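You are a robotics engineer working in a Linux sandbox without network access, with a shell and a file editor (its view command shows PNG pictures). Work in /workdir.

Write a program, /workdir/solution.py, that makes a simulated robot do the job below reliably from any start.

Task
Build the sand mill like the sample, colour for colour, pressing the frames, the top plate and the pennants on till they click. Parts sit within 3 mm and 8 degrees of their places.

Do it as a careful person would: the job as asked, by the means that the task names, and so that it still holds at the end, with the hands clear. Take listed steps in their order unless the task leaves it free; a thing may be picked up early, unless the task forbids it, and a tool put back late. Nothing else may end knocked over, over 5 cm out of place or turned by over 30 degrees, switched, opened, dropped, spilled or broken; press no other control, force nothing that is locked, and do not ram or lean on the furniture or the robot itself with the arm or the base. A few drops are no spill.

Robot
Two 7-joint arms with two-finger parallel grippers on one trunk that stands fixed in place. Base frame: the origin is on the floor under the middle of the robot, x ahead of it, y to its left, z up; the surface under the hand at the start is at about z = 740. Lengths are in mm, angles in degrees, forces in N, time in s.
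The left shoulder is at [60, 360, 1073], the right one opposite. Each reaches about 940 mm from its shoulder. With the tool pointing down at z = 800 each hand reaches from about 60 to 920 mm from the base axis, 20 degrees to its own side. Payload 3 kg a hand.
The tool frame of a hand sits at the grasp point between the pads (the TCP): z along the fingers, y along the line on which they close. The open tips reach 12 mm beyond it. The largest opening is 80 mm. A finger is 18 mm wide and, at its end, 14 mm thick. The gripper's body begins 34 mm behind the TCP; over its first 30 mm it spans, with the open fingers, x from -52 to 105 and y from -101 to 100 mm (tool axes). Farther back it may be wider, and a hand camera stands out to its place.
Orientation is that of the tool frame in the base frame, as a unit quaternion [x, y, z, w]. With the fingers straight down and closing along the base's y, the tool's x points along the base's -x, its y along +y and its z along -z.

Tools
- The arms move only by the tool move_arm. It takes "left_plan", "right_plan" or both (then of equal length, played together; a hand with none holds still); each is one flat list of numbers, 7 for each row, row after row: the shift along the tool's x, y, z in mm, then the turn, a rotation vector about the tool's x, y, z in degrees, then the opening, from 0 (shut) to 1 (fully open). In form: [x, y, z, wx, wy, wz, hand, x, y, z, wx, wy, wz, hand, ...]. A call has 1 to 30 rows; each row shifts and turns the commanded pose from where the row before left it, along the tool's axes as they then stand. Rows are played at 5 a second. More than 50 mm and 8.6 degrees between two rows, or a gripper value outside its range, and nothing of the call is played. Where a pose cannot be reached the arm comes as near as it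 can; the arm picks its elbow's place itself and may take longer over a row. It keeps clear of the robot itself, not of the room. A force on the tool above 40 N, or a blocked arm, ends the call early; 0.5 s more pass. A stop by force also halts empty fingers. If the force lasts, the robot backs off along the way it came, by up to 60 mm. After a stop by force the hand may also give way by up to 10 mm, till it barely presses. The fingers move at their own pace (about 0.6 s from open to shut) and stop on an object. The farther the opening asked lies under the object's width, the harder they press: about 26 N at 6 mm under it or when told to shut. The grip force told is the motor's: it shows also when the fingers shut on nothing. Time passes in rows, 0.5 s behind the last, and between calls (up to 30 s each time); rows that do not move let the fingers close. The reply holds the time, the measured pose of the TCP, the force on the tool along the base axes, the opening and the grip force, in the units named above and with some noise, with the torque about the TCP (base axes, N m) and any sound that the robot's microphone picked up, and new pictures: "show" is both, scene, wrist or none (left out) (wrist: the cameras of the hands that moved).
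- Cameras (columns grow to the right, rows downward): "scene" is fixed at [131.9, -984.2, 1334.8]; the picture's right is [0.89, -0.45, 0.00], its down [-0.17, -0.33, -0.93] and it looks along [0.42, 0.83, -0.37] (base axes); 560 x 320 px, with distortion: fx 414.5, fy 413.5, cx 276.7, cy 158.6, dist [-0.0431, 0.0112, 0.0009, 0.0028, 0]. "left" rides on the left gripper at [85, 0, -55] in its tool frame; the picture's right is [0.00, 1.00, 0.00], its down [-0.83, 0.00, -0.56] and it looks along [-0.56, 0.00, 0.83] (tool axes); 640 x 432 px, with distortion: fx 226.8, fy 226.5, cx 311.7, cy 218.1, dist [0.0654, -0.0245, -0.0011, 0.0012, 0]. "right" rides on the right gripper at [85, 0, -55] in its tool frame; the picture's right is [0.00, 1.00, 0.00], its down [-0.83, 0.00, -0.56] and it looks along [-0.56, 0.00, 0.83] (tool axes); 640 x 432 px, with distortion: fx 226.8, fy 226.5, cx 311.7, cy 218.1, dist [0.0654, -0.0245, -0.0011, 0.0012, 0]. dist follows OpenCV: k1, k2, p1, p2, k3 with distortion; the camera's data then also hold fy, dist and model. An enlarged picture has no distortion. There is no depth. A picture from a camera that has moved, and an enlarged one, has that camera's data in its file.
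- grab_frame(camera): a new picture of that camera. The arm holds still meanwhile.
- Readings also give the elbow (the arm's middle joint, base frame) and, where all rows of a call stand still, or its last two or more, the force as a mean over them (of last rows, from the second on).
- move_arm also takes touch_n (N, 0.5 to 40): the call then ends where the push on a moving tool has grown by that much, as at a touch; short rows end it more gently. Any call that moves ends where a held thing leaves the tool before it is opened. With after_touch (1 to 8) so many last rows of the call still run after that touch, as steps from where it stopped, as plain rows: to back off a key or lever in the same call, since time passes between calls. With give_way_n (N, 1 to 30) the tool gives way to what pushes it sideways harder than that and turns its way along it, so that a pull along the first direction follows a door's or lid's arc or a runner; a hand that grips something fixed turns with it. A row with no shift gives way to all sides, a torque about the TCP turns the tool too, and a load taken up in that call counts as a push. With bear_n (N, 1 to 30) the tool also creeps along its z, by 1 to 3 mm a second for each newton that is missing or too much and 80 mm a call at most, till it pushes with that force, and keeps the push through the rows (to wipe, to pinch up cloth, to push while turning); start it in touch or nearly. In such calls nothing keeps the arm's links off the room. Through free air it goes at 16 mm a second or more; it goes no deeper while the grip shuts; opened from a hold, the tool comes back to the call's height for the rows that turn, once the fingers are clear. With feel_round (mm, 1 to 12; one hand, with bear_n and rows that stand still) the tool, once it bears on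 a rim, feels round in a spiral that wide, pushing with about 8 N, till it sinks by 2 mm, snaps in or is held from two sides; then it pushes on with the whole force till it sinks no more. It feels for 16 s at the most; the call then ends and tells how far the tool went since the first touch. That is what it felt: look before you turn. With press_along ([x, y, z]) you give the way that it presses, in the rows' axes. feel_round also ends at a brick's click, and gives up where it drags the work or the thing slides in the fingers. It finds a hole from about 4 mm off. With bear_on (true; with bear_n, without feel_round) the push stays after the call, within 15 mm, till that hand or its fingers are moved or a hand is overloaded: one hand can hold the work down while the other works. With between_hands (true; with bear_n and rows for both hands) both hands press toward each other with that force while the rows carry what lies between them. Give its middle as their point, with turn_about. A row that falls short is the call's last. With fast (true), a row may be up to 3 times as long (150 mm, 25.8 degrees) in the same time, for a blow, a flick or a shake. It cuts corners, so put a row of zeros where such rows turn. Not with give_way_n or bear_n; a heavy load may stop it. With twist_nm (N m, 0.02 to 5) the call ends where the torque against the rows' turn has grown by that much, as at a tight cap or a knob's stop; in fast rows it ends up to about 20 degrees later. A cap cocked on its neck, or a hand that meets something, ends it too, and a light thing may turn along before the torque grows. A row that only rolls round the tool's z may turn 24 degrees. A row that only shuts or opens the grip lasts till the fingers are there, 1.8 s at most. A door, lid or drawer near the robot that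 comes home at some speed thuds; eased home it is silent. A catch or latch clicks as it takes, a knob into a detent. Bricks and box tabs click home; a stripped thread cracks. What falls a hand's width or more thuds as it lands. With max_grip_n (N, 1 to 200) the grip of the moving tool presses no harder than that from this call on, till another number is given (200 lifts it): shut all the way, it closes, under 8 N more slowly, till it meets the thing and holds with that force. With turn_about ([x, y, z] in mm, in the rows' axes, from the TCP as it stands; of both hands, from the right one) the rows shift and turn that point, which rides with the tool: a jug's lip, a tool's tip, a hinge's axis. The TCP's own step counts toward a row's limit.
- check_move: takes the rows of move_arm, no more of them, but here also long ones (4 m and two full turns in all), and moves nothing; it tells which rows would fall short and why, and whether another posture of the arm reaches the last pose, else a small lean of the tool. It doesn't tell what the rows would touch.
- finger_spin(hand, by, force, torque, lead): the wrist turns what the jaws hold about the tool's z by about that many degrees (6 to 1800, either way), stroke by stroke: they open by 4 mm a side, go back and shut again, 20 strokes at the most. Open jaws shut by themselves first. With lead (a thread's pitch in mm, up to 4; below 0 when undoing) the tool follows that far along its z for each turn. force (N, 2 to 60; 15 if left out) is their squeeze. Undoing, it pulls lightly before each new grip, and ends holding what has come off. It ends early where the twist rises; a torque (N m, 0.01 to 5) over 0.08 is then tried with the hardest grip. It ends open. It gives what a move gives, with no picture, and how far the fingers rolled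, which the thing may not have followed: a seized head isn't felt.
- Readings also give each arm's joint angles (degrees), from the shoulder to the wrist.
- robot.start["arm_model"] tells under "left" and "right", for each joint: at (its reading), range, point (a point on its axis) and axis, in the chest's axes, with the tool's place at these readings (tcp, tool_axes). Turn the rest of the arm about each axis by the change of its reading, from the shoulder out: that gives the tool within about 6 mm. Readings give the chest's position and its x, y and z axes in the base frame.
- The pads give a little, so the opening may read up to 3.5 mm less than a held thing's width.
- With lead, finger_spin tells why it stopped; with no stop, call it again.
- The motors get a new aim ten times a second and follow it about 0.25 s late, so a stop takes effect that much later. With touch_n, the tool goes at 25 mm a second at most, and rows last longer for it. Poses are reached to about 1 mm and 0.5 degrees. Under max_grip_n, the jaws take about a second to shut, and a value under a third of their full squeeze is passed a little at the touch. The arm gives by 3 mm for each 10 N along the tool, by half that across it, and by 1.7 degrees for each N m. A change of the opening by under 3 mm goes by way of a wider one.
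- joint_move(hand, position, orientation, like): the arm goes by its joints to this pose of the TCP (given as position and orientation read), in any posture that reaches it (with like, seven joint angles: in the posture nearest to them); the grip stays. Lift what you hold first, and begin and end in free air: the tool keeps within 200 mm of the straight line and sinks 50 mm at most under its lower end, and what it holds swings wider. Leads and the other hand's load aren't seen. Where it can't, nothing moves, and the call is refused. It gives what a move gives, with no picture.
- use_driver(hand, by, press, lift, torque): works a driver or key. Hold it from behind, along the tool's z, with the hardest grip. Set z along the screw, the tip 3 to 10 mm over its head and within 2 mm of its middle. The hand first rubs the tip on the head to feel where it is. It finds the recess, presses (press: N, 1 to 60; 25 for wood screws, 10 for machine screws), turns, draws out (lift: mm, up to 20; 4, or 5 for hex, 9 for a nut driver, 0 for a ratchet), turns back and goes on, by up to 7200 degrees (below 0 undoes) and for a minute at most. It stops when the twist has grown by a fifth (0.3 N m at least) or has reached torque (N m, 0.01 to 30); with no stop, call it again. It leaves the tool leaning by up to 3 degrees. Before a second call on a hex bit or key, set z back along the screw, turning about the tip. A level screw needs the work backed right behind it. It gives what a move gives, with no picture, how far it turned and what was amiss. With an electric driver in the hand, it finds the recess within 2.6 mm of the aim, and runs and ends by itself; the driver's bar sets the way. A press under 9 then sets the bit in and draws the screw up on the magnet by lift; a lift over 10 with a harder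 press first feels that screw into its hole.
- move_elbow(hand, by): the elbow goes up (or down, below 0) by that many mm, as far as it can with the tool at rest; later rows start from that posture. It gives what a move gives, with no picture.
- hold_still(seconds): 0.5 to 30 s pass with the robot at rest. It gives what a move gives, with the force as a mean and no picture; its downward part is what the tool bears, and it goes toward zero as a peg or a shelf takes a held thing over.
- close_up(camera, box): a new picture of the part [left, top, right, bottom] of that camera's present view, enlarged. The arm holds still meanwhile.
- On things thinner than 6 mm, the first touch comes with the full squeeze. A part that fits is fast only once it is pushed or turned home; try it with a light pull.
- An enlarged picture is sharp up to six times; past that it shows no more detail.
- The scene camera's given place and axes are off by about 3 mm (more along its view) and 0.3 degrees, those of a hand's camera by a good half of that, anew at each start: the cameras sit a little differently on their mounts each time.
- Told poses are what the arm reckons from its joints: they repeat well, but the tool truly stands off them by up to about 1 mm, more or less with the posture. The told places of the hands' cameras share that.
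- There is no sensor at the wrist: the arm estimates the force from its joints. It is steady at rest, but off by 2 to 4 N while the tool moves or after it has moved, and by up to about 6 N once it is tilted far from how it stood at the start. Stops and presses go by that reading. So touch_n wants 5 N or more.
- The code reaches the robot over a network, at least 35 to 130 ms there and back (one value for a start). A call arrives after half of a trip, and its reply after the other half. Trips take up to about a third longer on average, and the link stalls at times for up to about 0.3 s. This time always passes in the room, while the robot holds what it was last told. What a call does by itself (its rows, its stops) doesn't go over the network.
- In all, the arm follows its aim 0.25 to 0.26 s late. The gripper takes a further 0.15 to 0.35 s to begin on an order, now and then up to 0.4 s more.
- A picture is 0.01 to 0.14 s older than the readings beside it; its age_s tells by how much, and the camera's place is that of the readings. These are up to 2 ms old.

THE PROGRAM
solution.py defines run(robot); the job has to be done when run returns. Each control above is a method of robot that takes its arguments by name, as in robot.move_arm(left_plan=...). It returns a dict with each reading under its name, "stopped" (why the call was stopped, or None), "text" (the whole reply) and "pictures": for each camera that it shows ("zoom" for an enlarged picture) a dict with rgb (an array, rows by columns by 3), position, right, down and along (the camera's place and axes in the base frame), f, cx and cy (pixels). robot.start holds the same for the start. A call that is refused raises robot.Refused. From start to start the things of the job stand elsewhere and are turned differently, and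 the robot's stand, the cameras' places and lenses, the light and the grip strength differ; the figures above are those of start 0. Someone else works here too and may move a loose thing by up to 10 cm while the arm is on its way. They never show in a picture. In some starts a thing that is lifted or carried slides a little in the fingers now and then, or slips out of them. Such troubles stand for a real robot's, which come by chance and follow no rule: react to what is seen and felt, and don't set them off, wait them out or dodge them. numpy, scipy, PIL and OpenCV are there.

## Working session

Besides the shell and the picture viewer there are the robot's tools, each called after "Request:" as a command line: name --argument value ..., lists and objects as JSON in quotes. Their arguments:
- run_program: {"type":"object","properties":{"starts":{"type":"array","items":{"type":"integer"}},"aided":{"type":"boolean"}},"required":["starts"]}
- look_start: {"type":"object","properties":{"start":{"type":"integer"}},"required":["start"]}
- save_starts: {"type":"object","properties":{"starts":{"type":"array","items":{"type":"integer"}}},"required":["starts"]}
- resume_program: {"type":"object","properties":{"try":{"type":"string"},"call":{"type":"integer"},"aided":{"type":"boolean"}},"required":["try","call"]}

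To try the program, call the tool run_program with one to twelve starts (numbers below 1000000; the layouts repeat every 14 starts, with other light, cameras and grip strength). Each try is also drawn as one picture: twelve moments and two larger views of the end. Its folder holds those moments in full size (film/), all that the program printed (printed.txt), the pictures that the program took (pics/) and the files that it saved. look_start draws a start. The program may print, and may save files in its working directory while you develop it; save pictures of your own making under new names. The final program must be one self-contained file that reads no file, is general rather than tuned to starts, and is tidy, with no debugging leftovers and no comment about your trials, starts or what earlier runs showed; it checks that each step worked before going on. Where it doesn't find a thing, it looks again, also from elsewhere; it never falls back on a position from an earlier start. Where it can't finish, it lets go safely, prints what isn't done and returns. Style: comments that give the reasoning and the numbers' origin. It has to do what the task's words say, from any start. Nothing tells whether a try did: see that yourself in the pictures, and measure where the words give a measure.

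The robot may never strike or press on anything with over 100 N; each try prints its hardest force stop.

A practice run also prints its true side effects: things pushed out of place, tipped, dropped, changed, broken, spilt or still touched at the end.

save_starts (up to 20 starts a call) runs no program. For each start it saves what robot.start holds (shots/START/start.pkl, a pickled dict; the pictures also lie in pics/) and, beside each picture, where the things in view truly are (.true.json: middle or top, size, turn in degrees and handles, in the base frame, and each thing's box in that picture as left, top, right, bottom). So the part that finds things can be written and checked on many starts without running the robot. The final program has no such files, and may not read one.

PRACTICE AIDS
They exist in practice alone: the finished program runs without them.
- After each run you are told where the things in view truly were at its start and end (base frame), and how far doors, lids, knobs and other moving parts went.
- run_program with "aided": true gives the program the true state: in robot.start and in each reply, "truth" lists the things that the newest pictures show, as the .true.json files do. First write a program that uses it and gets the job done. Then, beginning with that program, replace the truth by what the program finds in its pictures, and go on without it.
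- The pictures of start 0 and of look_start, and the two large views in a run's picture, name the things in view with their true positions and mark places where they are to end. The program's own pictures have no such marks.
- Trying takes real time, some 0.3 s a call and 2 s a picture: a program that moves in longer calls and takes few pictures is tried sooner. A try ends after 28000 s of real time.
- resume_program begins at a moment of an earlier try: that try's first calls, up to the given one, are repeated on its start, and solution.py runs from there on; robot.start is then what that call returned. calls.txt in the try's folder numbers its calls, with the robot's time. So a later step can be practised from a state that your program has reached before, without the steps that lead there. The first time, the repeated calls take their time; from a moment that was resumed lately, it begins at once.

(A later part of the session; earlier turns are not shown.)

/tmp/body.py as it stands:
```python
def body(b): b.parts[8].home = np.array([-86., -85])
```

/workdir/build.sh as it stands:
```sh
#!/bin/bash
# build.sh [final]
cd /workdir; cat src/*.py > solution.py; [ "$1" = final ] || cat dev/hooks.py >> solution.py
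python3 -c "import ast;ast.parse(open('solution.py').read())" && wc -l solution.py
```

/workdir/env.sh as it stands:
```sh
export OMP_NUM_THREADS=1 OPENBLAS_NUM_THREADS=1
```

```bash
cd /workdir && cat src/f_plan.py
```

```text
# ----------------------------------------------------------------------------------------------
# Room for the hand, grasps and ways
# ----------------------------------------------------------------------------------------------

# What a held part must keep out of: the palm, the box behind it and the camera; then a finger, with
# y counted from its pad.
PALM_BOXES = [((-20, 20), (-101, 101), (-100, -34)), ((-52, -20), (-16, 16), (-83, -43)),
              ((20, 110), (-19, 19), (-100, -47))]
FINGER_BOXES = [((-9, 9), (0, 14), (-4, 12)), ((-9, 9), (3, 20), (-13, -4)),
                ((-10, 10), (8, 26), (-24, -13)), ((-10.5, 10.5), (0, 26), (-34, -24))]
FINGER_LANE = ((-9, 9), (2, 14), (-34, 12))          # what a fingertip sweeps on its way in
FINGER_POINTS = surface_points(triangles_of([block(*box) for box in FINGER_BOXES]), 4)
BODY_CORE = np.array([(0, y, z) for y in (-60, 0, 60) for z in (-45, -90)] + [(0, 0, -160)])   # in it at any slide
PAD_MIDDLE, TIP = 3.5, 12                            # beyond the TCP
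MARGINS = ((2, 0.5), (4, 2), (8, 5), (14, 12))       # sideways and upward, from tight to travelling
SLIDES = (0, 10, -10, 19, -19, 27, -27, 34, -34)
EAVES_X = SAMPLE_AT[0] + TOWER_X - 54                # the sample's top plate juts out 19 mm, to here
TIGHT_PLAY, ROOMY_PLAY = 3.5, 7                      # between each open finger and the part


def cheapest(costs, count):
    return [k for k in np.argsort(costs)[:count] if np.isfinite(costs[k])]


def disc(radius):
    return cv2.getStructuringElement(cv2.MORPH_ELLIPSE, (2 * radius + 1,) * 2)


def finger_points(*gaps):
    one = np.vstack([FINGER_POINTS + (0, min(gap, WIDEST) / 2, 0) for gap in gaps])
    return np.vstack([one, one * (1, -1, 1)])


def touched(points, gap, margin, finger_boxes=FINGER_BOXES):
    """Whether the hand comes within the margin of any of these points in its tool frame."""
    outside = np.c_[points[:, 0], np.abs(points[:, 1]) - gap / 2, points[:, 2]]
    return any(((p > low - margin) & (p < high + margin)).all(axis=1).any()
               for p, boxes in ((points, PALM_BOXES), (outside, finger_boxes))
               for low, high in np.transpose(boxes, (0, 2, 1)))


def tilt_cost(ups):
    """The cost of leaning the hand; `ups` holds the upward direction in the tool's axes."""
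    tilt = np.degrees(np.arccos(np.clip(-ups[..., 2], -1, 1)))
    roll = np.degrees(np.arcsin(np.clip(np.abs(ups[..., 1]), 0, 1)))
    return np.where((tilt < 72) & (roll < 36), (tilt / 25) ** 2 + (roll / 20) ** 2, np.inf)


def room_for(kind, held):
    """A held part's points in the tool frame, then where they get to if it slides and swings."""
    points = apply(held, kind.shape.points[::len(kind.shape.points) // 150])
    return np.array([points] + [apply(about(PAD_MIDDLE * Z, turn(Y, a)), points) + 10 * Z
                                for a in (-50, -25, 0, 25, 50)])


def under_eaves(points, ceiling):
    """Which points are by the sample's left side, where its top plate juts out, and over any loose part."""
    x, y, z = np.moveaxis(points, -1, 0)
    return (np.abs(x - EAVES_X) < 13) & (np.abs(y - SAMPLE_AT[1]) < 34) & (z > 65) & (z < ceiling)


def two_levels(needed):
    """Splits a way so that, with each piece at its greatest needed height, it runs lowest."""
    needed = maximum_filter1d(needed, 5)
    before, after = np.maximum.accumulate(needed), np.maximum.accumulate(needed[::-1])[::-1]
    share = np.linspace(0, 1, len(needed))
    k = np.argmin(share * before + (1 - share) * after)
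    return k, before[k], after[k]


class Relief:
    """Height maps of the table and all on it.  A hand above them is also free to go straight up."""

    LOW, HIGH = np.array([-420, -280]), np.array([440, 200])

    def __init__(self, things, snug=()):
        """The things in `snug` get 2 mm less margin: the fingers have to work close by them."""
        grid = np.stack(np.meshgrid(*map(np.arange, self.LOW, self.HIGH), indexing='ij'), axis=-1)
        floor = np.where((grid > TABLE[0]).all(axis=-1), floor_z(grid), -400).astype(np.float32)
        tops, snug_tops = np.full((2, *floor.shape), -400, np.float32)
        tops[(grid[..., 0] > NEXT_BOARD_X + 60) & (floor == 0)] = 45      # the other toy's parts
        tops[grid[..., 1] >= WALL_Y] = 5000
        for heights, group in ((tops, things), (snug_tops, snug)):
            for shape, T in group:
                points = apply(T, shape.points)
                np.maximum.at(heights, self.cell(points), points[:, 2])
        self.tops = np.maximum(tops, snug_tops)
        self.maps = [np.max([cv2.dilate(floor, disc(aside)) + 0.3 * up, cv2.dilate(tops, disc(aside)) + up,
                             cv2.erode(cv2.dilate(snug_tops, disc(aside + 1)), disc(3)) + up], axis=0)
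                     for aside, up in MARGINS]
        # The wrist's links are 44 to 55 mm in radius.  Their map has cells of 4 mm.
        self.wrist_map = cv2.dilate(self.maps[3][2::4, 2::4], disc(10)) + 50

    def cell(self, points):
        return tuple(np.clip(points[..., k] + (0.5 - self.LOW[k]), 0, self.HIGH[k] - self.LOW[k] - 1)
                     .astype(np.intp) for k in (0, 1))

    def depth(self, tools, points, level, ceiling=None):
        """For each pose, how far these points of the tool dip into the map of that margin.

        With a ceiling, the room under the sample's eaves counts as free up to that height.
        """
        depths = [np.zeros(0)]
        for k in range(0, len(tools), 200):
            some = tools[k:k + 200].astype(np.float32)
            placed = points.astype(np.float32) @ some[:, :3, :3].transpose(0, 2, 1) + some[:, None, :3, 3]
            dips = self.maps[level][self.cell(placed)] - placed[..., 2]
            if ceiling:
                dips[under_eaves(placed, ceiling)] = -1
            depths.append(dips.max(axis=1))
        return np.concatenate(depths)

    def wrist_depth(self, links):
        return (self.wrist_map[tuple(k // 4 for k in self.cell(links))] - links[..., 2]).max(axis=1)

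    def play(self, tool, width):
        """How far each finger may open beyond a part of that width."""
        roomy = self.depth(tool[None], finger_points(width + 2 * ROOMY_PLAY + 4), 0)[0] < 0
        return ROOMY_PLAY if roomy else TIGHT_PLAY

    def costs(self, arm, tools, width, slide=0, ceiling=None):
        """How unwelcome each pose is for taking or leaving a part; infinite where it will not do."""
        cost = tilt_cost(tools[:, 2])
        left = np.flatnonzero(np.isfinite(cost))
        strain, links = arm.posture(tools[left])
        cost[left] += np.where(self.wrist_depth(links[:, :-2]) < 0, strain + 20 * (self.wrist_depth(links) > 0), np.inf)
        fingers = finger_points(*np.linspace(width + 1, width + 2 * (TIGHT_PLAY + slide), 2 + slide // 12))
        for points, level, penalty in ((arm.body[::12], 0, np.inf), (fingers, 0, np.inf), (arm.body, 0, np.inf),
                                       (fingers, 1, 2), (arm.body, 1, 25), (arm.body, 2, 3)):
            left = np.flatnonzero(np.isfinite(cost))
            cost[left[self.depth(tools[left], points, level, ceiling) > 0]] += penalty
        return cost

    def above(self, tool, load):
        """The pose straight over this one in which the load hangs well clear of what is under it."""
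        return raised(tool, np.clip(self.depth(tool[None], np.vstack(load), 3)[0], 40, 80))

    def in_the_open(self, arm, tool, points):
        """The pose, stepped out sideways if it is under the sample's eaves; None if there is no room for that."""
        placed = apply(tool, points)
        x = placed[under_eaves(placed, PLATE_Z) & (self.maps[0][self.cell(placed)] > PLATE_Z), 0]
        if not len(x):
            return tool
        tool = shift(EAVES_X - 6 - x.max(), 0, 0) @ tool
        free = self.depth(tool[None], points, 0)[0] < 0 and self.wrist_depth(arm.posture(tool[None])[1])[0] < 0
        return tool if free else None

    def route(self, arm, A, B, gap, load=()):
        """Poses that lead from A up, across and down to B, as low as is safe; None if none do."""
        hand, goal = [arm.body, finger_points(gap, arm.gap)[::2]], B
        A, B = (self.in_the_open(arm, T, np.vstack([*hand, *load[:1]])) for T in (A, B))
        if A is None or B is None:
            return None
        at_start, at_end = pose(B[:3, :3], A[:3, 3]), pose(A[:3, :3], B[:3, 3])
        lowest = min(A[2, 3], B[2, 3])
        # Where the wall or a tower leaves no room to turn on the way, turn at the front of the board.
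        hubs = [[pose(T[:3, :3], (x, y, lowest)) for T in (A, B)]
                for x in ((A[0, 3] + B[0, 3]) / 2, -170, 110) for y in (-20, -90)]
        options = []
        for vias in [[], [at_start], [at_end]] + hubs:
            if options and len(vias) == 2:
                break
            stops = [A, *vias, B]
            keys = [A] + [T for P, Q in zip(stops, stops[1:]) for T in arm.way(P, Q)]
            legs = [[A]] + [between(P, Q, 12, 6) for P, Q in zip(keys, keys[1:])]
            dense, corners = np.array(sum(legs, [])), np.cumsum([len(leg) for leg in legs]) - 1
            depth = self.depth(dense, np.vstack([*hand, *load]), 3)
            # At its ends and by the wall, a way has to do with the working margin.
            cramped = (depth > 1000) | ~np.isin(np.arange(len(dense)), np.arange(3, len(dense) - 3))
            depth[cramped] = self.depth(dense[cramped], np.vstack([*hand, *load[:1]]), 0) + 14
            needed = dense[:, 2, 3] + np.maximum(depth, self.wrist_depth(arm.posture(dense)[1]))
            needed = np.maximum(needed, arm.lowest_at(dense[:, :3, 3]))
            needed[[0, -1]] = A[2, 3], B[2, 3]
            split, before, after = two_levels(np.maximum(needed, lowest))
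            levels = ([(k, before) for k in (*corners[corners < split], split)]
                      + [(k, after) for k in (split, *corners[corners > split])])
            keys = np.array([raised(dense[k], z - dense[k, 2, 3]) for k, z in levels] + [B])
            if needed.max() < 1000 and np.isfinite(arm.posture(keys[1:-1])[0]).all():
                options.append((norm(np.diff(keys[:, :3, 3], axis=0)).sum() + 2 * before + after
                                + 80 * len(vias), [A, *keys, goal]))
        return min(options, key=first)[1] if options else None


def symmetries(kind):
    spins = [pose()] if kind.axis is None else [turn(kind.axis, a) for a in range(0, 360, 15)]
    return np.array([L @ S for L in kind.likes for S in spins])


def squared(kind, T):
    """A round part's pose with its spin chosen so that its y axis is level."""
    if kind.axis is None:
        return T
    axis = T[:3, :3] @ kind.axis
    y = unit(np.cross(Z, axis)) if abs(axis[2]) < 0.999 else unit(np.cross(axis, X))
    columns = (axis, y, np.cross(axis, y)) if kind is WHEEL else (np.cross(y, axis), y, axis)
    return pose(np.transpose(columns), T[:3, 3])


class Grasps:
    """Poses of the tool in a part's axes, each with the width it closes on and a dislike."""

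    def __init__(self, entries):
        self.tools, self.widths, self.dislikes = map(np.array, zip(*entries))

    def only(self, indices):
        return Grasps(zip(self.tools[indices], self.widths[indices], self.dislikes[indices]))

    def tilt_costs(self, kind, poses):
        """A quick lower bound on each grasp's cost with the part in any of these poses."""
        ups = np.array([squared(kind, T)[2] for T in poses]).round(2)
        ups = np.unique((np.unique(ups, axis=0)[:, None, None] @ symmetries(kind)).reshape(-1, 4), axis=0)
        ups = np.einsum('pi,gij->pgj', ups, self.tools)
        clear = (ups[..., :3] @ np.hstack(BODY[:3]).reshape(-1, 3).T).min(axis=-1) + ups[..., 3] > TABLE_Z
        return (tilt_cost(ups) + 20 * ~clear).min(axis=0)

    def at(self, relief, arm, tools):
        """The costs of these tool poses, whose last index is that of the grasp."""
        cost = np.empty(tools.shape[:-2])
        for width in np.unique(self.widths):
            some = tools[..., self.widths == width, :, :]
            cost[..., self.widths == width] = relief.costs(arm, some.reshape(-1, 4, 4), width).reshape(some.shape[:-2])
        return cost

    def costs(self, relief, arm, kind, poses):
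        """Tool poses and their costs, indexed by part pose, symmetry and grasp."""
        tools = (np.array([squared(kind, T) for T in poses])[:, None] @ symmetries(kind))[:, :, None] @ self.tools
        return tools, self.at(relief, arm, tools)

    def picks(self, relief, arm, kind, T):
        """Tool poses that take a part from this pose, their costs and slides, by symmetry and grasp.

        Where the long palm has no room over the part, the hand stands to one side by the slide, at
        worst also a little askew, and the closing fingers push the part to their middle.
        """
        centred, cost = (a[0] for a in self.costs(relief, arm, kind, [T]))
        tools, slides = centred.copy(), np.zeros(cost.shape)
        points = apply(T, kind.shape.points[::len(kind.shape.points) // 200])
        floor, sunk = points[:, 2].min(), max(0, relief.depth(pose()[None], points, 0)[0])
        hopeful = (np.abs(centred[..., 2, 1]) < 0.15) & np.isfinite(tilt_cost(centred[..., 2, :]))
        hopeful[hopeful] = relief.depth(centred[hopeful], BODY_CORE, 0, PLATE_Z) < 0
        for roll, yaw, pitch in itertools.product((0, 10, 20), (0, 7, -7), (0, 5)):
            if (cost + self.dislikes).min() < (30 if roll or yaw or pitch else 10):
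                break
            for slide, width in itertools.product(SLIDES, np.unique(self.widths)):
                i, k = np.nonzero(hopeful & (self.widths == width) & (width + 2 * (abs(slide) + TIGHT_PLAY) <= WIDEST))
                aside = (about(T[:3, 3], turn(Z, yaw)) @ centred[i, k] @ turn(Y, pitch)
                         @ turn(X, roll * np.sign(slide)) @ shift(0, slide, 0))
                other = (relief.costs(arm, aside, width, abs(slide), PLATE_Z - 50)
                         + 6 + (abs(slide) + abs(yaw) + roll) / 5)
                for n in np.flatnonzero(other < cost[i, k]):
                    at = i[n], k[n]
                    x, y, z = apply(inv(centred[at]), points).T
                    in_lane = (np.abs(x) < 12) & (z < 14) & (y * np.sign(slide) > width / 2 + 3)
                    blocked = relief.depth(shift(*slide * aside[n, :2, 1], 0)[None], points, 0)[0] > sunk + 1
                    # A push that is higher up than half the part's footing may tip it.
                    steep = (aside[n, 2, 3] - floor - 10) / (np.ptp(y[points[:, 2] < floor + 3]) / 2 + 1)
                    other[n] += 2.5 * np.clip(steep - 1, 0, 2) * abs(slide)
                    if (other[n] < cost[at] and not in_lane.any() and not blocked
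                            and relief.in_the_open(arm, raised(aside[n], 35), arm.body) is not None):
                        tools[at], cost[at], slides[at] = aside[n], other[n], slide
        return tools, cost, slides

    def skewed_picks(self, relief, arm, kind, T):
        """Like picks, for a part that has fallen into a corner: the hand stands as the room allows, far
        from square to the part, and the closing fingers turn the part to suit."""
        centred = (squared(kind, T) @ symmetries(kind))[:, None] @ self.tools
        tools, cost, slides = centred.copy(), np.full(centred.shape[:2], np.inf), np.zeros(centred.shape[:2])
        points = kind.shape.points[::len(kind.shape.points) // 300]
        for roll, yaw in sorted(itertools.product(range(-45, 46, 15), repeat=2), key=norm)[1:]:
            if np.sum(cost < 40) > 20:
                break
            skewed = centred @ about(PAD_MIDDLE * Z, turn(X, roll) @ turn(Z, yaw))
            rough = self.at(relief, arm, skewed) + self.dislikes
            for at in (np.unravel_index(k, rough.shape) for k in cheapest(rough.ravel(), 12)):
                tool, width, near = skewed[at], self.widths[at[1]], apply(inv(skewed[at]) @ T, points)
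                slide = next((s for s in range(0, int((WIDEST - width) / 2), 2) if not touched(
                    near, min(WIDEST, width + 2 * (s + TIGHT_PLAY)), 1.5, [*FINGER_BOXES, FINGER_LANE])), None)
                if slide is not None:
                    turned = apply(tool @ inv(self.tools[at[1]]), points)
                    jammed = np.mean(relief.maps[0][relief.cell(turned)] > turned[:, 2] + 4)
                    other = relief.costs(arm, tool[None], width, slide)[0] + np.hypot(roll, yaw) / 3 + 200 * jammed
                    if other < cost[at]:
                        tools[at], cost[at], slides[at] = tool, other, slide
        return tools, cost, slides


def from_above(position, closing):
    return pose(np.c_[np.cross(closing, -Z), closing, -Z], position)


def presses_of(kind):
    """All ways to bear on the kind with the fingertips; a leaning hand does it near their lower edges."""
    return Grasps((from_above(middle, flip * closing) @ turn(Y, pitch) @ shift(7 * np.sign(pitch), 0, -TIP),
                   gap, abs(pitch) / 5)
                  for middle, closing, gap in kind.presses for flip in SIDES for pitch in range(-20, 21, 10))


@functools.lru_cache(maxsize=None)
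def grasps_of(kind):
    """All ways to come at the kind's pinches in which nothing but the pads touches the part."""
    entries = []
    # A low part can only be had with the ends or the corners of the pads.
    holds = [((0, 0, 0), 0)] + [((x, 0, -3.5), 3 + abs(x) / 4) for x in (0, -4.5, 4.5)
                                if kind not in (FRAME, WHEEL)]
    for (middle, closing, width, dislike), flip in itertools.product(kind.pinches, SIDES):
        if flip < 0 and kind.axis is Z and not middle[1]:
            continue
        for pitch, (offset, worse) in itertools.product(range(-180, 180, 10),
                                                        holds[:1] if dislike == MAKESHIFT else holds):
            G = from_above(middle, flip * closing) @ turn(Y, pitch) @ shift(offset - PAD_MIDDLE * Z)
            if not touched(apply(inv(G), kind.shape.points), width + 5, 0 if dislike == MAKESHIFT else 1.5,
                           [*FINGER_BOXES, FINGER_LANE]):
                # A flag's turn shows best from its tip, and poorly from its side or from behind the mast.
                flag_unclear = kind is PENNANT and abs(heading((G @ CAMERA)[:3, 3])) > 65
                entries.append((G, width, dislike + worse + 1.5 * flag_unclear))
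    return Grasps(entries)
```

```bash
cd /workdir && ls runs/043_start208/pics | grep png | tail -100 | tr '\n' ' '; echo; cat dev/show.py; cat dev/rbuild.sh; cat dev/hooks.py
```

```text
530_zoom.png 531_zoom.png 532_zoom.png 535_zoom.png 541_zoom.png 546_zoom.png 551_zoom.png 555_zoom.png 557_zoom.png 558_zoom.png 559_zoom.png 567_zoom.png 573_zoom.png 577_zoom.png 583_zoom.png 586_zoom.png 592_zoom.png 593_zoom.png 603_zoom.png 609_zoom.png 613_zoom.png 618_zoom.png 623_zoom.png 629_zoom.png 630_zoom.png 633_zoom.png 640_zoom.png 644_zoom.png 649_zoom.png 654_zoom.png 664_zoom.png 669_zoom.png 674_zoom.png 683_zoom.png 688_zoom.png 692_zoom.png 694_zoom.png 696_zoom.png 697_zoom.png 698_zoom.png 703_zoom.png 710_zoom.png 714_zoom.png 719_zoom.png 723_zoom.png 730_zoom.png 734_zoom.png 740_zoom.png 745_zoom.png 747_zoom.png 748_zoom.png 752_zoom.png 758_zoom.png 762_zoom.png 767_zoom.png 770_zoom.png 776_zoom.png 779_zoom.png 784_zoom.png 791_zoom.png 798_zoom.png 802_zoom.png 807_zoom.png 811_zoom.png 817_zoom.png 818_zoom.png 825_zoom.png 832_zoom.png 835_zoom.png 840_zoom.png 848_zoom.png 854_zoom.png 858_zoom.png 864_zoom.png 868_zoom.png 870_zoom.png 871_zoom.png 877_zoom.png 883_zoom.png 888_zoom.png 894_zoom.png 897_zoom.png 903_zoom.png 904_zoom.png 908_zoom.png 918_zoom.png 924_zoom.png 929_zoom.png 935_zoom.png 941_zoom.png 946_zoom.png 951_zoom.png 957_zoom.png 964_zoom.png 967_zoom.png 968_zoom.png 980_zoom.png 994_zoom.png 995_zoom.png 996_zoom.png 
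exec(open('/workdir/dev/runlib.py').read())
a = sys.argv[1:]; plain = '-p' in a; a = [x for x in a if x != '-p']
ims = []; run = None
for x in a:
    if '_' in x or 'start' in x: run = x
    else: ims.append(overlay(run, int(x), plain=plain))
tile(ims, '/tmp/show.png', cols=2 if len(ims) in (2, 4) else 3, w=760 if len(ims) in (1, 2, 4) else 560)
#!/bin/bash
# rbuild.sh RUN PICTURE SIDE [body.py]: program that goes on from the state saved with that picture
cd /workdir; . ./env.sh; ./build.sh > /dev/null
python3 - "$@" >> solution.py <<'P'
import sys, pickle, glob, re, base64, numpy as np
run, n, side = sys.argv[1], int(sys.argv[2]), sys.argv[3]
d = pickle.load(open(f'runs/{run}/v{n:03d}.pkl', 'rb')); d.pop('truth')
st = pickle.load(open(sorted(glob.glob('shots/*/start.pkl'))[0], 'rb'))
import json
lens = {s: {k: v for k, v in st['pictures'][s].items() if k != 'rgb'} for s in ('left', 'right')}
line = [l for l in open(f'runs/{run}/log.txt') if 'mounts' in l][0]
mounts = [[float(v) for v in m.split()] for m in re.findall(r'\[([^\]]*)\]', line[line.index('mounts'):])]
print('_D =', repr(base64.b64encode(pickle.dumps((d, st['arm_model'], lens, mounts, side)))))
print('''
import base64
def _resume(robot):
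    d, model, lens, mounts, side = _pickle.loads(base64.b64decode(_D))
    robot.start.update(arm_model=model, pictures={s: dict(l, rgb=np.zeros((432, 640, 3))) for s, l in lens.items()})
    def find_foot(b):
        for a, m in zip(b.arms, mounts):
            a.work = d['work']; a.aim = a.tool; a.mount = shift(m) @ CAMERA; a.gains = d['gains'] if a.side == side else a.gains
            a.opening = 0 if d['load'] is not None and a.side == side else a.gap
        log('foot mounts', *map(np.array, mounts))
        for p, T, dn in zip((b.foot, *b.parts), d['poses'], d['done']):
            p.pose, p.done = T, dn; p.pressed = dn and p.kind.clicks; b.arms[0].heard += 'snap' * p.pressed
            if dn and p.kind.axis is None: p.pose = alike(p.kind, T, p.design)
        b.arm = b.arms[side == 'right']; b.load = None if d['load'] is None else b.parts[d['load']]; b.held = d['held']
        body(b)
    Builder.find_foot = find_foot; Builder.survey = lambda b: None
_run2 = run
def run(robot): _resume(robot); _run2(robot)
def body(b): pass
''')
if len(sys.argv) > 4: print(open(sys.argv[4]).read())
P


# ---- development hooks (not part of the final program) ----
import time as _time, pickle as _pickle, traceback as _tb
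np.set_printoptions(precision=1, suppress=True, linewidth=200)
_S = dict(b=None, n=0, t=0, calls=0, t0=_time.process_time(), truth={})
_log = open('log.txt', 'w')
def log(*a): _log.write(f"[{_S['t']:.0f}s c{_S['calls']} p{_S['n']}] " + ' '.join(map(str, a)) + '\n'); _log.flush()
_print = print
def print(*a): log('!!', *a)
def fmt(T): return 'None' if T is None else f'{T[:3, 3]} y{heading(T[:3, 0]):.1f} t{angle(T[:3, 2], Z):.1f}'
def fmtt(T): return f'{T[:3, 3].round()} yaw{heading(-T[:3, 0]):.0f} pitch{np.degrees(np.arcsin(-T[2, 0])):.0f} roll{np.degrees(np.arcsin(T[2, 1])):.0f}'
def _wrap(cls, name):
    def deco(f):
        old = getattr(cls, name); setattr(cls, name, lambda self, *a, **k: f(old, self, *a, **k))
    return deco
@_wrap(Arm, 'take')
def _(old, self, reply):
    old(self, reply); _S['t'] = reply.get('time_s', _S['t']); _S['calls'] += 1
    if reply.get('heard'): log('  heard', reply['heard'])
    if reply.get('stopped') or 'joint' in str([v for k, v in reply.items() if 'reach' in k]) or 'short by' in reply['text']: log('  STOP', self.side, reply['stopped'], [v for k, v in reply.items() if 'reach' in k], fmtt(self.tool), self.read('joint angles'))
    if reply.get('truth') and reply.get('pictures'): _S['truth'] = reply['truth']
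    if f'{self.side}_joint angles' in reply: _Q.append((self.side, self.work, self.tool, self.read('joint angles'), self.read('elbow')))
_Q = []
@_wrap(Arm, 'short_at')
def _(old, self, poses):
    r = old(self, poses); _S['calls'] += 1
    if r is not None: log('  short at', r, 'of', len(poses), self.side, fmtt(poses[r]), 'cost', self.posture(poses[r][None])[0], 'twist %.0f' % self.twist(poses[r]), _S.get('why'))
    return r
@_wrap(View, '__init__')
def _(old, self, picture, camera, gains=1.0, hand=()):
    old(self, picture, camera, gains, hand); _S['n'] += 1; _S['view'] = self; b = _S['b']
    _pickle.dump(dict(pic={k: picture[k] for k in ('f', 'cx', 'cy')}, camera=camera, gains=gains, hand=[T for _, T in hand], work=b.arms[0].work, truth=_S['truth'],
                      poses=[p.pose for p in (b.foot, *b.parts)], done=[p.done for p in (b.foot, *b.parts)], load=b.load and b.parts.index(b.load), held=b.held), open(f"v{_S['n']:03d}.pkl", 'wb'))
def terr(part, T):
    if T is None or not _S['truth']: return ''
    c = apply(T, part.kind.shape.centre); W = inv(_S['b'].arms[0].work)
    e = [c - apply(W, t['centre']) for t in _S['truth'] if t['name'].startswith(part.colours[-1]) and t['name'].endswith(part.kind.name)]
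    return f'err{min(e, key=norm)}' if e else ''
@_wrap(Bench, 'identify')
def _(old, self, view, parts, near, reach):
    t = _time.process_time(); r = old(self, view, parts, near, reach); log('  identify', near.round(), reach, '->', r[2], '%.2f' % r[0], fmt(r[1]), terr(r[2], r[1]), '%.1fs' % (_time.process_time() - t)); return r
@_wrap(Bench, 'centre_on')
def _(old, self, foot): old(self, foot); log('foot', fmt(foot), 'mounts', *[(a.mount - CAMERA)[:3, 3] for a in self.arms])
@_wrap(Bench, 'read_sample')
def _(old, self): old(self); log('sample', *[p.colours[0] for p in self.parts[2:8]])
@_wrap(Bench, 'measure')
def _(old, self, part):
    P = part.pose; r = old(self, part); T = part.pose
    log('  measure', part, fmt(T), '' if T is None else f'moved{(T - P)[:3, 3]} s{likeness(_S["view"], part.kind, part.colours, T, self.things(part)):.2f}', terr(part, T)); return r
@_wrap(Bench, 'measure_held')
def _(old, self):
    P = self.held; r = old(self); part = self.load; T = alike(part.kind, self.held, P)
    log('  held d', (T - P)[:3, 3], P[:3, :3] @ turn_between(P, T), 'gap', self.arm.gap, f's{likeness(_S["view"], part.kind, part.colours, self.arm.tool @ self.held, self.things()):.2f}', terr(part, self.arm.tool @ T)); return r
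@_wrap(Bench, 'measure_base')
def _(old, self, base):
    P = base.pose; r = old(self, base); o = self.things(base) + ([(self.load.kind.shape, self.arm.tool @ self.held)] if self.load else [])
    log('  base', base, fmt(base.pose), 'd', (base.pose - P)[:3, 3], 's%.2f' % (support(_S['view'], base.kind.shape, base.colours, base.pose, o) or -1), terr(base, base.pose)); return r
@_wrap(Builder, 'lower')
def _(old, self, kind, target):
    c = _S['calls']; r = old(self, kind, target); log('  lower', r, 'off', (self.arm.tool - target)[:3, 3], 'F', self.arm.read('ft_force'), 'calls', _S['calls'] - c); return r
@_wrap(Builder, 'carry_out')
def _(old, self, part, move):
    log('MOVE', part, 'seat' if move.seats else 'ASIDE', move.arm.side, 'cost %.1f w%.0f s%.0f' % (move.cost, move.width, move.slide), fmtt(move.pick), '->', fmtt(move.put)); return old(self, part, move)
@_wrap(Builder, '__init__')
def _(old, self, robot): _S['b'] = self; old(self, robot)
_run = run
def run(robot):
    cm = robot.check_move
    def check(**k):
        r = cm(**k); _S['why'] = r['text'][r['text'].find('('):][:110]; return r
    try: robot.check_move = check
    except Exception: pass
    try: _run(robot)
    except Exception: log('CRASH', _tb.format_exc())
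    log('END cpu %.0f' % (_time.process_time() - _S['t0'])); _pickle.dump(_Q, open('joints.pkl', 'wb'))
@_wrap(Builder, 'bear_down')
def _(old, self, part):
    c = _S['calls']; _S['trace'] = []
    try: return old(self, part)
    finally: log('  press', part, self.arm.side, fmtt(self.arm.tool), 'calls', _S['calls'] - c, *_S['trace'][-2:]); _S['trace'] = None
@_wrap(Arm, 'nudge')
def _(old, self, *v):
    old(self, *v)
    if _S.get('trace') is not None: _S['trace'].append('z%.1f/lag%.1f/F%s' % (self.tool[2, 3], (self.tool - self.aim)[2, 3], self.read('ft_force').round().astype(int)))
@_wrap(Builder, 'check')
def _(old, self, part, *a):
    global close_to
    ct = close_to
    def spy(kind, A, B, *b): log('  check', part, (apply(A, kind.shape.centre) - apply(B, kind.shape.centre)), turn_between(alike(kind, A, B), B), 's%.2f' % support(_S['view'], kind.shape, part.colours, A, self.things(part))); return ct(kind, A, B, *b)
    close_to = spy
    try: return old(self, part, *a)
    except Trouble: log('  CHECK FAILED', part); raise
    finally: close_to = ct
```

```bash
cd /workdir && . ./env.sh && cat > dev/sheet.py <<'EOF'
import sys, cv2, numpy as np, glob
run=sys.argv[1]; a,b=int(sys.argv[2]),int(sys.argv[3]); w=int(sys.argv[4]) if len(sys.argv)>4 else 260
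fs=[f for f in sorted(glob.glob(f'/workdir/runs/{run}/pics/*.png')) if a<=int(f.split('/')[-1].split('_')[0])<=b]
ims=[]
for f in fs:
    im=cv2.imread(f); s=w/max(im.shape[:2]); im=cv2.resize(im,None,fx=s,fy=s,interpolation=cv2.INTER_AREA)
    c=np.zeros((w,w,3),np.uint8); c[:im.shape[0],:im.shape[1]]=im[:w,:w]; cv2.putText(c,f.split('/')[-1].split('_')[0],(3,18),0,0.6,(0,255,255),2); ims.append(c)
cols=1560//w
while len(ims)%cols: ims.append(np.zeros((w,w,3),np.uint8))
cv2.imwrite('/tmp/show.png',np.vstack([np.hstack(ims[i:i+cols]) for i in range(0,len(ims),cols)]))
EOF
python3 dev/sheet.py 043_start208 519 654; grep -n -i -A22 "^PENNANT" src/b_parts.py | head -60; sed -n 1,60p src/b_parts.py
```

```text
112:PENNANT = Kind(
113-    'pennant', Shape([lathe([(8, 0), (8, 15)], sides=20), lathe([(2, 15), (2, 60.3)], sides=12), FLAG_SOLID]),
114-    [((0, 0, 27), way, 4, 0) for way in all_round(15)] + [((0, 0, 9), way, 16, 0) for way in all_round(30)]
115-    + [((4, 0, z), Y, 4, 7) for z in (40, 52)],
116-    entry=8, inside=4.3, sides=(96,), presses=[(60.3 * Z + 7 * way, way, 0) for way in all_round(45)])
117:PENNANT.paint[(PENNANT.shape.points[:, 0] > 2.1) & (PENNANT.shape.points[:, 2] > 40)] = 1   # the flag
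118-FLAG = Shape([FLAG_SOLID], spacing=1.0)
119-BESIDE_MAST = Shape([lathe([(3.2, 15), (3.2, 61)], sides=12)])       # where the mast's edges could pass for the flag's
120-
121-PLATE_Z = FOOT_TOP + 3 * FRAME_HEIGHT
122-
123-# The work frame has its origin under the middle of the foot, x towards the pail's ring and y
124-# towards the wall.  The work board and its fixtures are laid out round the foot like this.
125-BOARD = np.array([(-280, -125), (280, 130)])
126-TABLE = np.array([(-301, -168), (480, 181)])
127-NEXT_BOARD_X = 300
128-TABLE_Z, WALL_Y = -12, 186
129-BOARD_GREY = np.array([1.04, 1.0, 0.91])             # its red, green and blue under a plain camera
130-SAMPLE_AT = (194.5, 78, 0)
131-TABLE_TOP = Shape([block(*TABLE.T, (TABLE_Z - 1, TABLE_Z))], spacing=50)
132-BOARDS = Shape([block(x, BOARD[:, 1], (TABLE_Z, 0)) for x in (BOARD[:, 0], (NEXT_BOARD_X, TABLE[1, 0]))],
133-               spacing=50)
134-CORNER_BLOCKS = Shape([block((x0 * a, 74 * a), (y0 * b, 44 * b), (0, 11))
135-                       for a in SIDES for b in SIDES for x0, y0 in ((52, 37.5), (67.5, 22))])
136-RAILS = Shape([block((-22, 22), (11 * a, 15 * a), (0, 3.5)) for a in SIDES])
137-FIXTURES = ([(CORNER_BLOCKS, shift(at)) for at in ((0, 0, 0), SAMPLE_AT)]
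138-            + [(RAILS, shift(x, y, 0)) for x, y in ((-129, 2), (-229, 2), (-206, -81))]
139-            + [(Shape([block((123, 193), (12, 30), (0, 0.2))]), pose())]        # the sample's label


# ----------------------------------------------------------------------------------------------
# The toy.  Its sizes were taken from close pictures of the parts.  A part's origin is the middle
# of its underside (a wheel's: its middle), with x along the foot and z up as it sits on the mill.
# ----------------------------------------------------------------------------------------------

SIDES = (-1, 1)
TOWER_X, RING_X = -21, 43                            # on the foot
FOOT_TOP, FRAME_HEIGHT = 24, 52
AXLE_Z, DISC_X = 29, 20.6                            # a wheel's height in its frame, and its discs' outer faces
PEGS = [(29 * a, 15 * b) for a in SIDES for b in SIDES]


def peg(x, y, z, height=6):
    return lathe([(3, z), (3, z + height - 2), (1.9, z + height)], (x, y), sides=10)


def foot_solids():
    solids = [tray(63.9, 33.8, [(1.8, 0), (1.8, 3.5), (0.9, 4.4)]),
              lathe([(17.7, 4.4), (17.7, 10.4), (14.6, 10.4), (14.6, 4.4)], (RING_X, 0))]
    for a in SIDES:
        solids += [block((TOWER_X + 23 * a, TOWER_X + 35 * a), (-23.8, 23.8), (4.4, 23.4)),
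                   block((TOWER_X - 20, TOWER_X + 20), (26.1 * a, 29.1 * a), (4.4, 7.9))]
    return solids + [peg(TOWER_X + x, y, 23.4, 6.6) for x, y in PEGS]


def frame_solids():
    half = [(24, 0), (24, FRAME_HEIGHT), (8, FRAME_HEIGHT), (4.2, 45.5), (4.2, 25.4)]
    wall = half + [(-y, z) for y, z in half[::-1]]
    return ([prism(wall, x, x + 12, axis=0) for x in (-35, 23)]
            + [block((-23, 23), (20 * a, 24 * a), (0, 6)) for a in SIDES]
            + [peg(x, y, FRAME_HEIGHT) for x, y in PEGS])


def wheel_solids():
    paddle = block((-18.4, 18.4), (-0.95, 0.95), (-17.4, 17.4))
    return ([lathe([(3.4, -37.9), (3.4, 37.9)], axis=0, sides=12)]
            + [lathe([(18, x), (18, x + 2.2)], axis=0) for x in (-DISC_X, DISC_X - 2.2)]
            + [apply(turn(X, 60 * k), paddle) for k in range(3)])


class Kind:
    """What is the same for all parts of one make."""

    def __init__(self, name, shape, pinches=(), entry=0, inside=0, sides=(), likes=(), axis=None, presses=()):
        self.name, self.shape, self.clicks = name, shape, bool(presses)
        self.pinches = pinches       # (middle of the pads, closing direction, width, dislike)
        self.presses = presses       # where to click it home: (middle of the tips, direction, opening)
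        self.entry = entry           # how far above its seat it, or a finger, first meets the mill
        self.inside = inside         # and how far above it no rim or peg can hold it up any more
        self.sides = sides           # its tilt when on its side, then tilts from which it tips to that
        self.axis = axis             # it may be turned at will about this axis
        self.likes = [pose()] + list(likes)          # other turns that leave it the same
        self.paint = np.zeros(len(shape.points))     # which of a part's colours each point has


def all_round(step):
    return [turn(Z, a)[:3, 1] for a in range(0, 180, step)]
```

View /tmp/show.png

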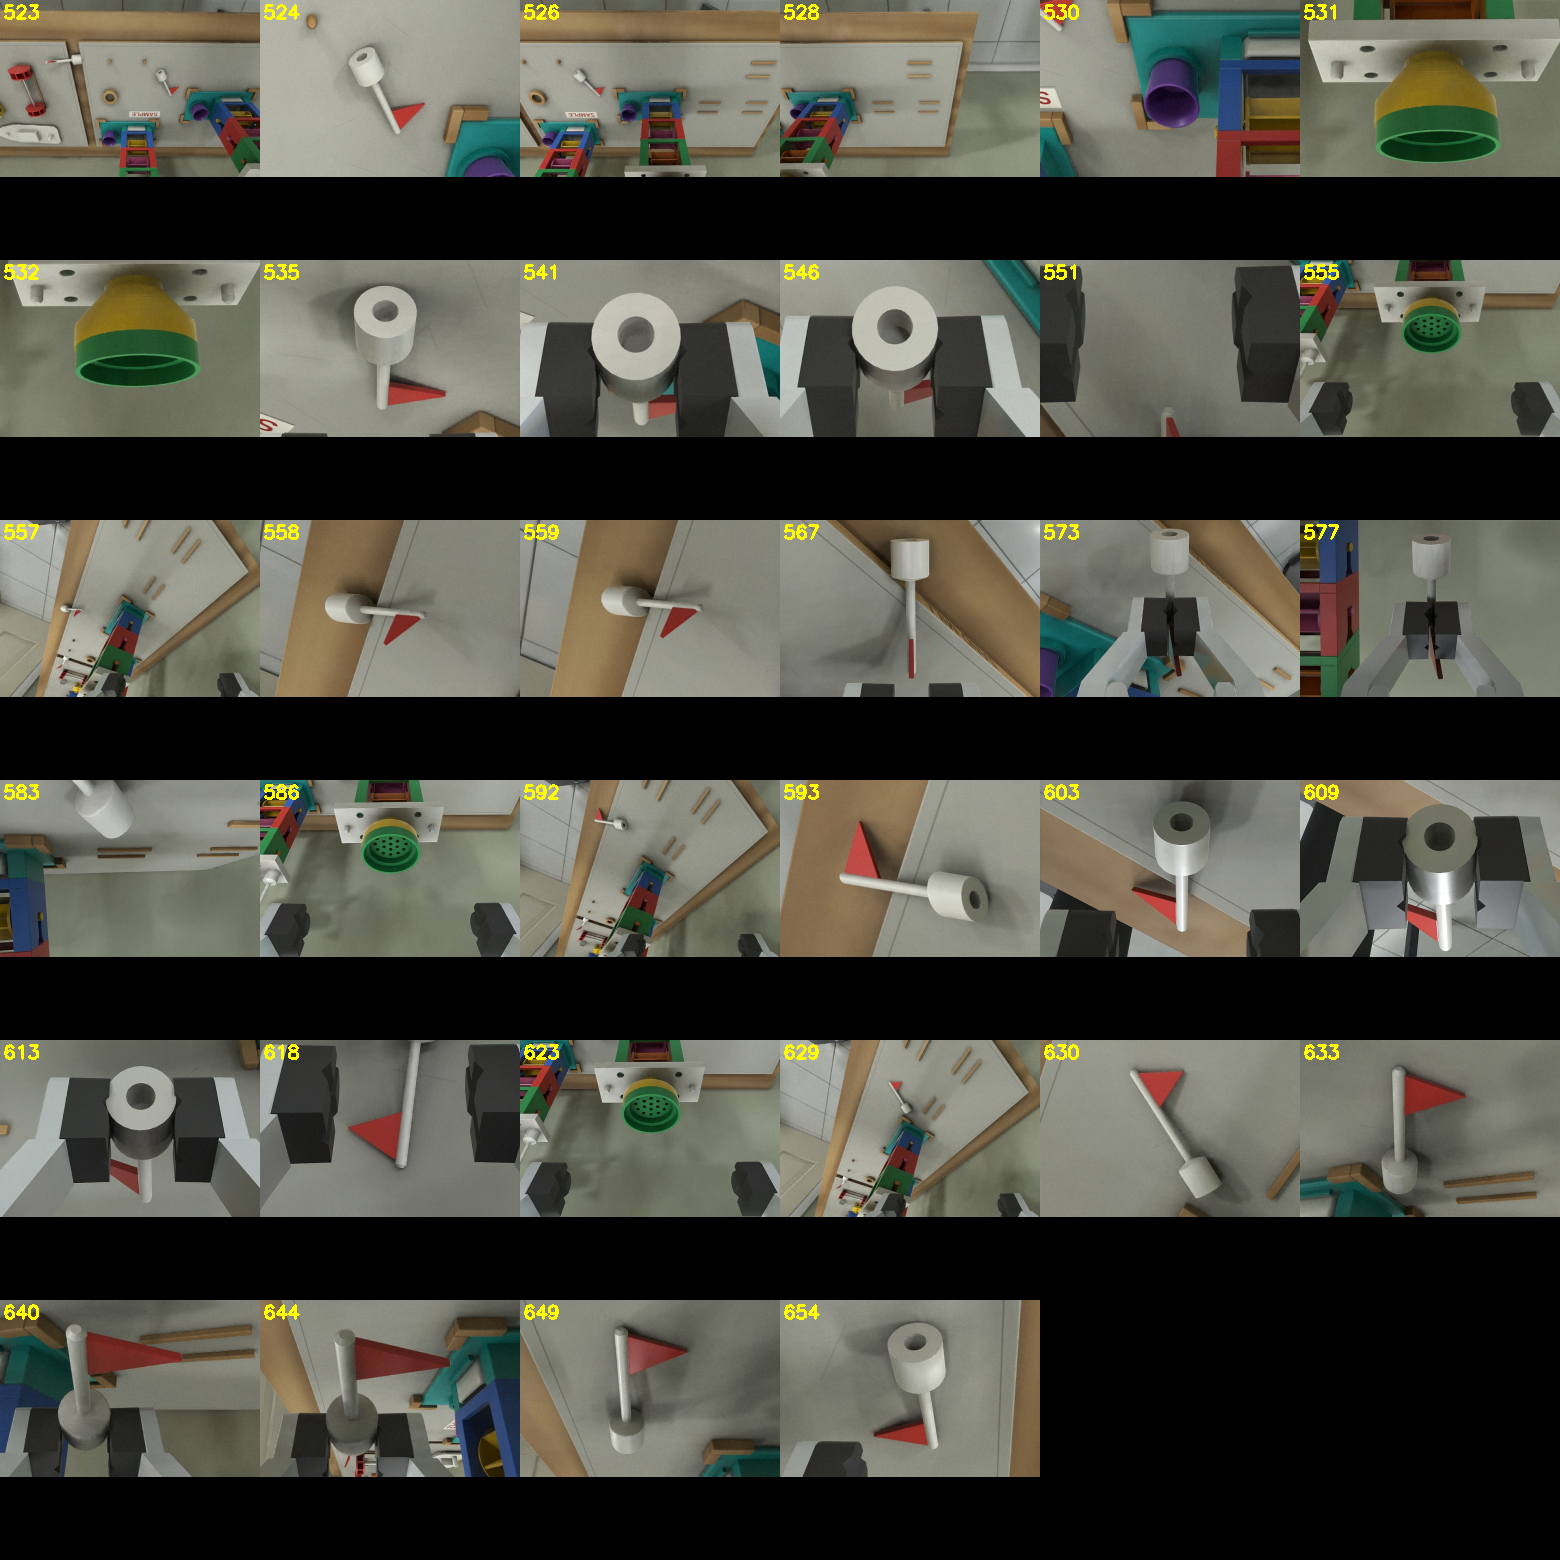

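```bash
cd /workdir && ./build.sh && cat dev/tplan.py | head -60; cat dev/sim.py | head -120; cat dev/plan2.sh
```

```text
2479 solution.py
exec(open('/workdir/dev/sim.py').read())
for run in sys.argv[1:]:
    b = Sim(layout(run) if '_' in run else truth_layout(int(run))); print(run); t = time.process_time()
    for p in b.parts:
        if p.base.done: b.finish(p)
    print(' => missing', [str(p) for p in b.parts if not p.done], 'moves', len(b.moves), 'sec', b.rows // 5, 'cpu %.0f' % (time.process_time() - t), flush=True)
"""kinematic stand-in for the robot, to try the planner offline"""
exec(open('/workdir/dev/runlib.py').read())
COM = {FRAME:(0,0,24), WHEEL:(0,0,0), PLATE:(0,0,5), PAN:(0,0,5), PAIL:(0,0,12), HOPPER:(0,0,24), SIEVE:(0,0,6), PENNANT:(1,0,17)}
def drop(kind, T, relief=None, rng=np.random.default_rng(0), n=400):
    """crude quasi-static settling on the height map"""
    P = kind.shape.points[::3] - COM[kind]; c = apply(T, COM[kind]); R = T[:3,:3]
    def h(R, c):
        Q = P @ R.T + c * (1,1,0); f = floor_z(Q)
        if relief is not None: f = np.maximum(f, relief.fill[relief.cell(Q)])
        return (f - Q[:,2]).max()
    z = h(R, c)
    for k in range(n):
        s = rng.choice([.004,.02,.06]); R2 = rotation_by(rng.normal(0, s, 3) * (1,1,.2)) @ R; c2 = c + rng.normal(0, 25*s, 3); z2 = h(R2, c2)
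        if z2 + .08 * norm((c2-c)[:2]) < z: R, c, z = R2, c2, z2
    return pose(R, np.r_[c[:2], z] - R @ COM[kind])
class Sim(Builder):
    verbose = True
    def __init__(s, d):
        super().__init__(FakeRobot()); s.rows = 0; s.moves = []
        for p, T, dn in zip((s.foot, *s.parts), d['poses'], d['done']): p.pose, p.done = T, dn
        for a in s.arms:
            a.work = d['work']; a.play = functools.partial(s.play, a); a.wait = lambda t: None; s.play(a, [a.rest])
        s.arm = s.arms[0]
    def play(s, a, poses, **o):
        T = a.aim = poses[-1]; B = a.work @ T; s.rows += len(poses) + 3
        a.reading[a.side+'_position'] = B[:3,3]; a.reading[a.side+'_orientation'] = Rotation.from_matrix(B[:3,:3]).as_quat()
        a.reading[a.side+'_finger_gap'] = max(a.opening, s.w - .5) if s.load and a is s.arm else a.opening
    def measure(s, part):
        if s.fresh: part.pose = drop(part.kind, part.pose)
        s.fresh = True
    def measure_held(s): pass
    def measure_base(s, b): pass
    def look_round(s, *a): pass
    def check(s, part): part.pose = part.place
    def search(s, part): raise Trouble('not found')
    def lower(s, kind, target): s.arm.go(target); s.arm.clicks += kind.clicks; return True
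    def carry_out(s, part, m):
        s.w = m.width; s.fresh = False; s.moves.append((part, m))
        if s.verbose and (s.verbose > 1 or not m.seats or m.cost > 8): print(f'  {time.process_time():.0f}s', part, 'seat' if m.seats else 'ASIDE', m.arm.side, 'c%.1f w%.0f s%.0f' % (m.cost, m.width, m.slide), fmtt(m.pick), '->', fmtt(m.put))
        super().carry_out(part, m)
def layout(run):
    import re
    run = sorted(glob.glob(f'/workdir/runs/{run}'))[0]
    n = int(re.search(r'p(\d+)\] MOVE', open(run + '/log.txt').read())[1])
    return pickle.load(open(f'{run}/v{n+1:03d}.pkl', 'rb'))
def truth_layout(s):
    import json
    T = {}
    for f in glob.glob(f'/workdir/shots/{s}/pics/*.true.json'):
        d = json.load(open(f)); d = d if isinstance(d, list) else d['things']
        for t in d: T[(t['name'], tuple(t['centre']))] = t
    S = [t for t in T.values() if t['name'] == 'sample mill'][0]
    W = shift(*S['centre'][:2], 752) @ turn(Z, S['yaw']) @ shift(-190, -78, 0); poses = [pose()]; ts = list(T.values())
    for p in mill_parts()[1:]:
        t = [t for t in ts if t['name'].startswith(p.colours[-1]) and t['name'].endswith(p.kind.name)][0]; ts.remove(t)
        c = apply(inv(W), t['centre']); R = turn(Z, t['yaw'] - S['yaw'])
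        if p.kind is not WHEEL and t['tilt'] > 3:
            R = turn(X, -t['tilt'] * np.sign(c[1])) @ R if t['tilt'] < 45 else R @ turn(X, t['tilt'])
        P = shift(c) @ R @ shift(-p.kind.shape.centre); poses.append(raised(P, -gap_below(p.kind, P)))
    return dict(poses=poses, done=[True] + [False] * 13, work=W)
#!/bin/bash
# plan2.sh script "args A" "args B"
cd /workdir; . ./env.sh
timeout 570 python3 $1 $2 > /tmp/a.txt 2>&1 &
timeout 570 python3 $1 $3 > /tmp/b.txt 2>&1; wait
cat /tmp/a.txt /tmp/b.txt | sed -E 's/ +/ /g; s/\. / /g; s/\.\]/]/g; s/\[ /[/g; s/ roll-?0//g; s/ pitch-?0//g'
```

Request:
run_program --starts '[208]' --aided true

```text
start 208: the program ran to its end; ended at 795 s after 619 calls; force stops 0; side effects: none; picture: runs/044_start208/film.png
truly, at the start (base frame, mm): white catch pan middle [599.0, 62.0, 760.0], turned 13.0 degrees; purple pail middle [601.0, -69.0, 766.0], turned -3.0 degrees; yellow mill wheel middle [717.0, 308.0, 770.0], turned -90.0 degrees; pink mill wheel middle [611.0, 319.0, 770.0], turned -114.0 degrees; orange mill wheel middle [717.0, 208.0, 770.0], turned -90.0 degrees; yellow hopper middle [690.0, -152.0, 773.0], turned -90.0 degrees; green sieve middle [670.0, -79.0, 760.0], turned -3.0 degrees; blue frame middle [802.0, 156.0, 781.0], turned 72.0 degrees; red frame middle [861.0, 58.0, 778.0], turned 107.0 degrees; green frame middle [809.0, 333.0, 781.0], turned 79.0 degrees; white top plate middle [629.0, 201.0, 761.0], turned -6.0 degrees; red pennant middle [698.0, -16.0, 782.0], turned 167.0 degrees; red pennant middle [617.0, -228.0, 763.0], turned 140.0 degrees; sample mill middle [793.0, -111.0, 878.0], turned -90.0 degrees; paddle wheel axle middle [675.0, -309.0, 770.0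], turned -90.0 degrees; teal mill foot middle [715.0, 79.0, 767.0], turned -90.0 degrees
truly, at the end (base frame, mm): white catch pan middle [715.0, 100.0, 765.0], turned 90.0 degrees; purple pail middle [715.0, 36.0, 771.0], turned -3.0 degrees; yellow mill wheel middle [715.0, 100.0, 805.0], turned -90.0 degrees; pink mill wheel middle [715.0, 101.0, 857.0], turned -90.0 degrees; orange mill wheel middle [715.0, 101.0, 909.0], turned 90.0 degrees; yellow hopper middle [715.0, 101.0, 952.0], turned -90.0 degrees; green sieve middle [716.0, 101.0, 974.0], turned -3.0 degrees; blue frame middle [715.0, 100.0, 805.0], turned 90.0 degrees; red frame middle [715.0, 100.0, 857.0], turned 90.0 degrees; green frame middle [715.0, 100.0, 909.0], turned 90.0 degrees; white top plate middle [715.0, 100.0, 941.0], turned -91.0 degrees; red pennant middle [715.0, 50.0, 973.0], turned -88.0 degrees; red pennant middle [716.0, 138.0, 973.0], turned -91.0 degrees
```

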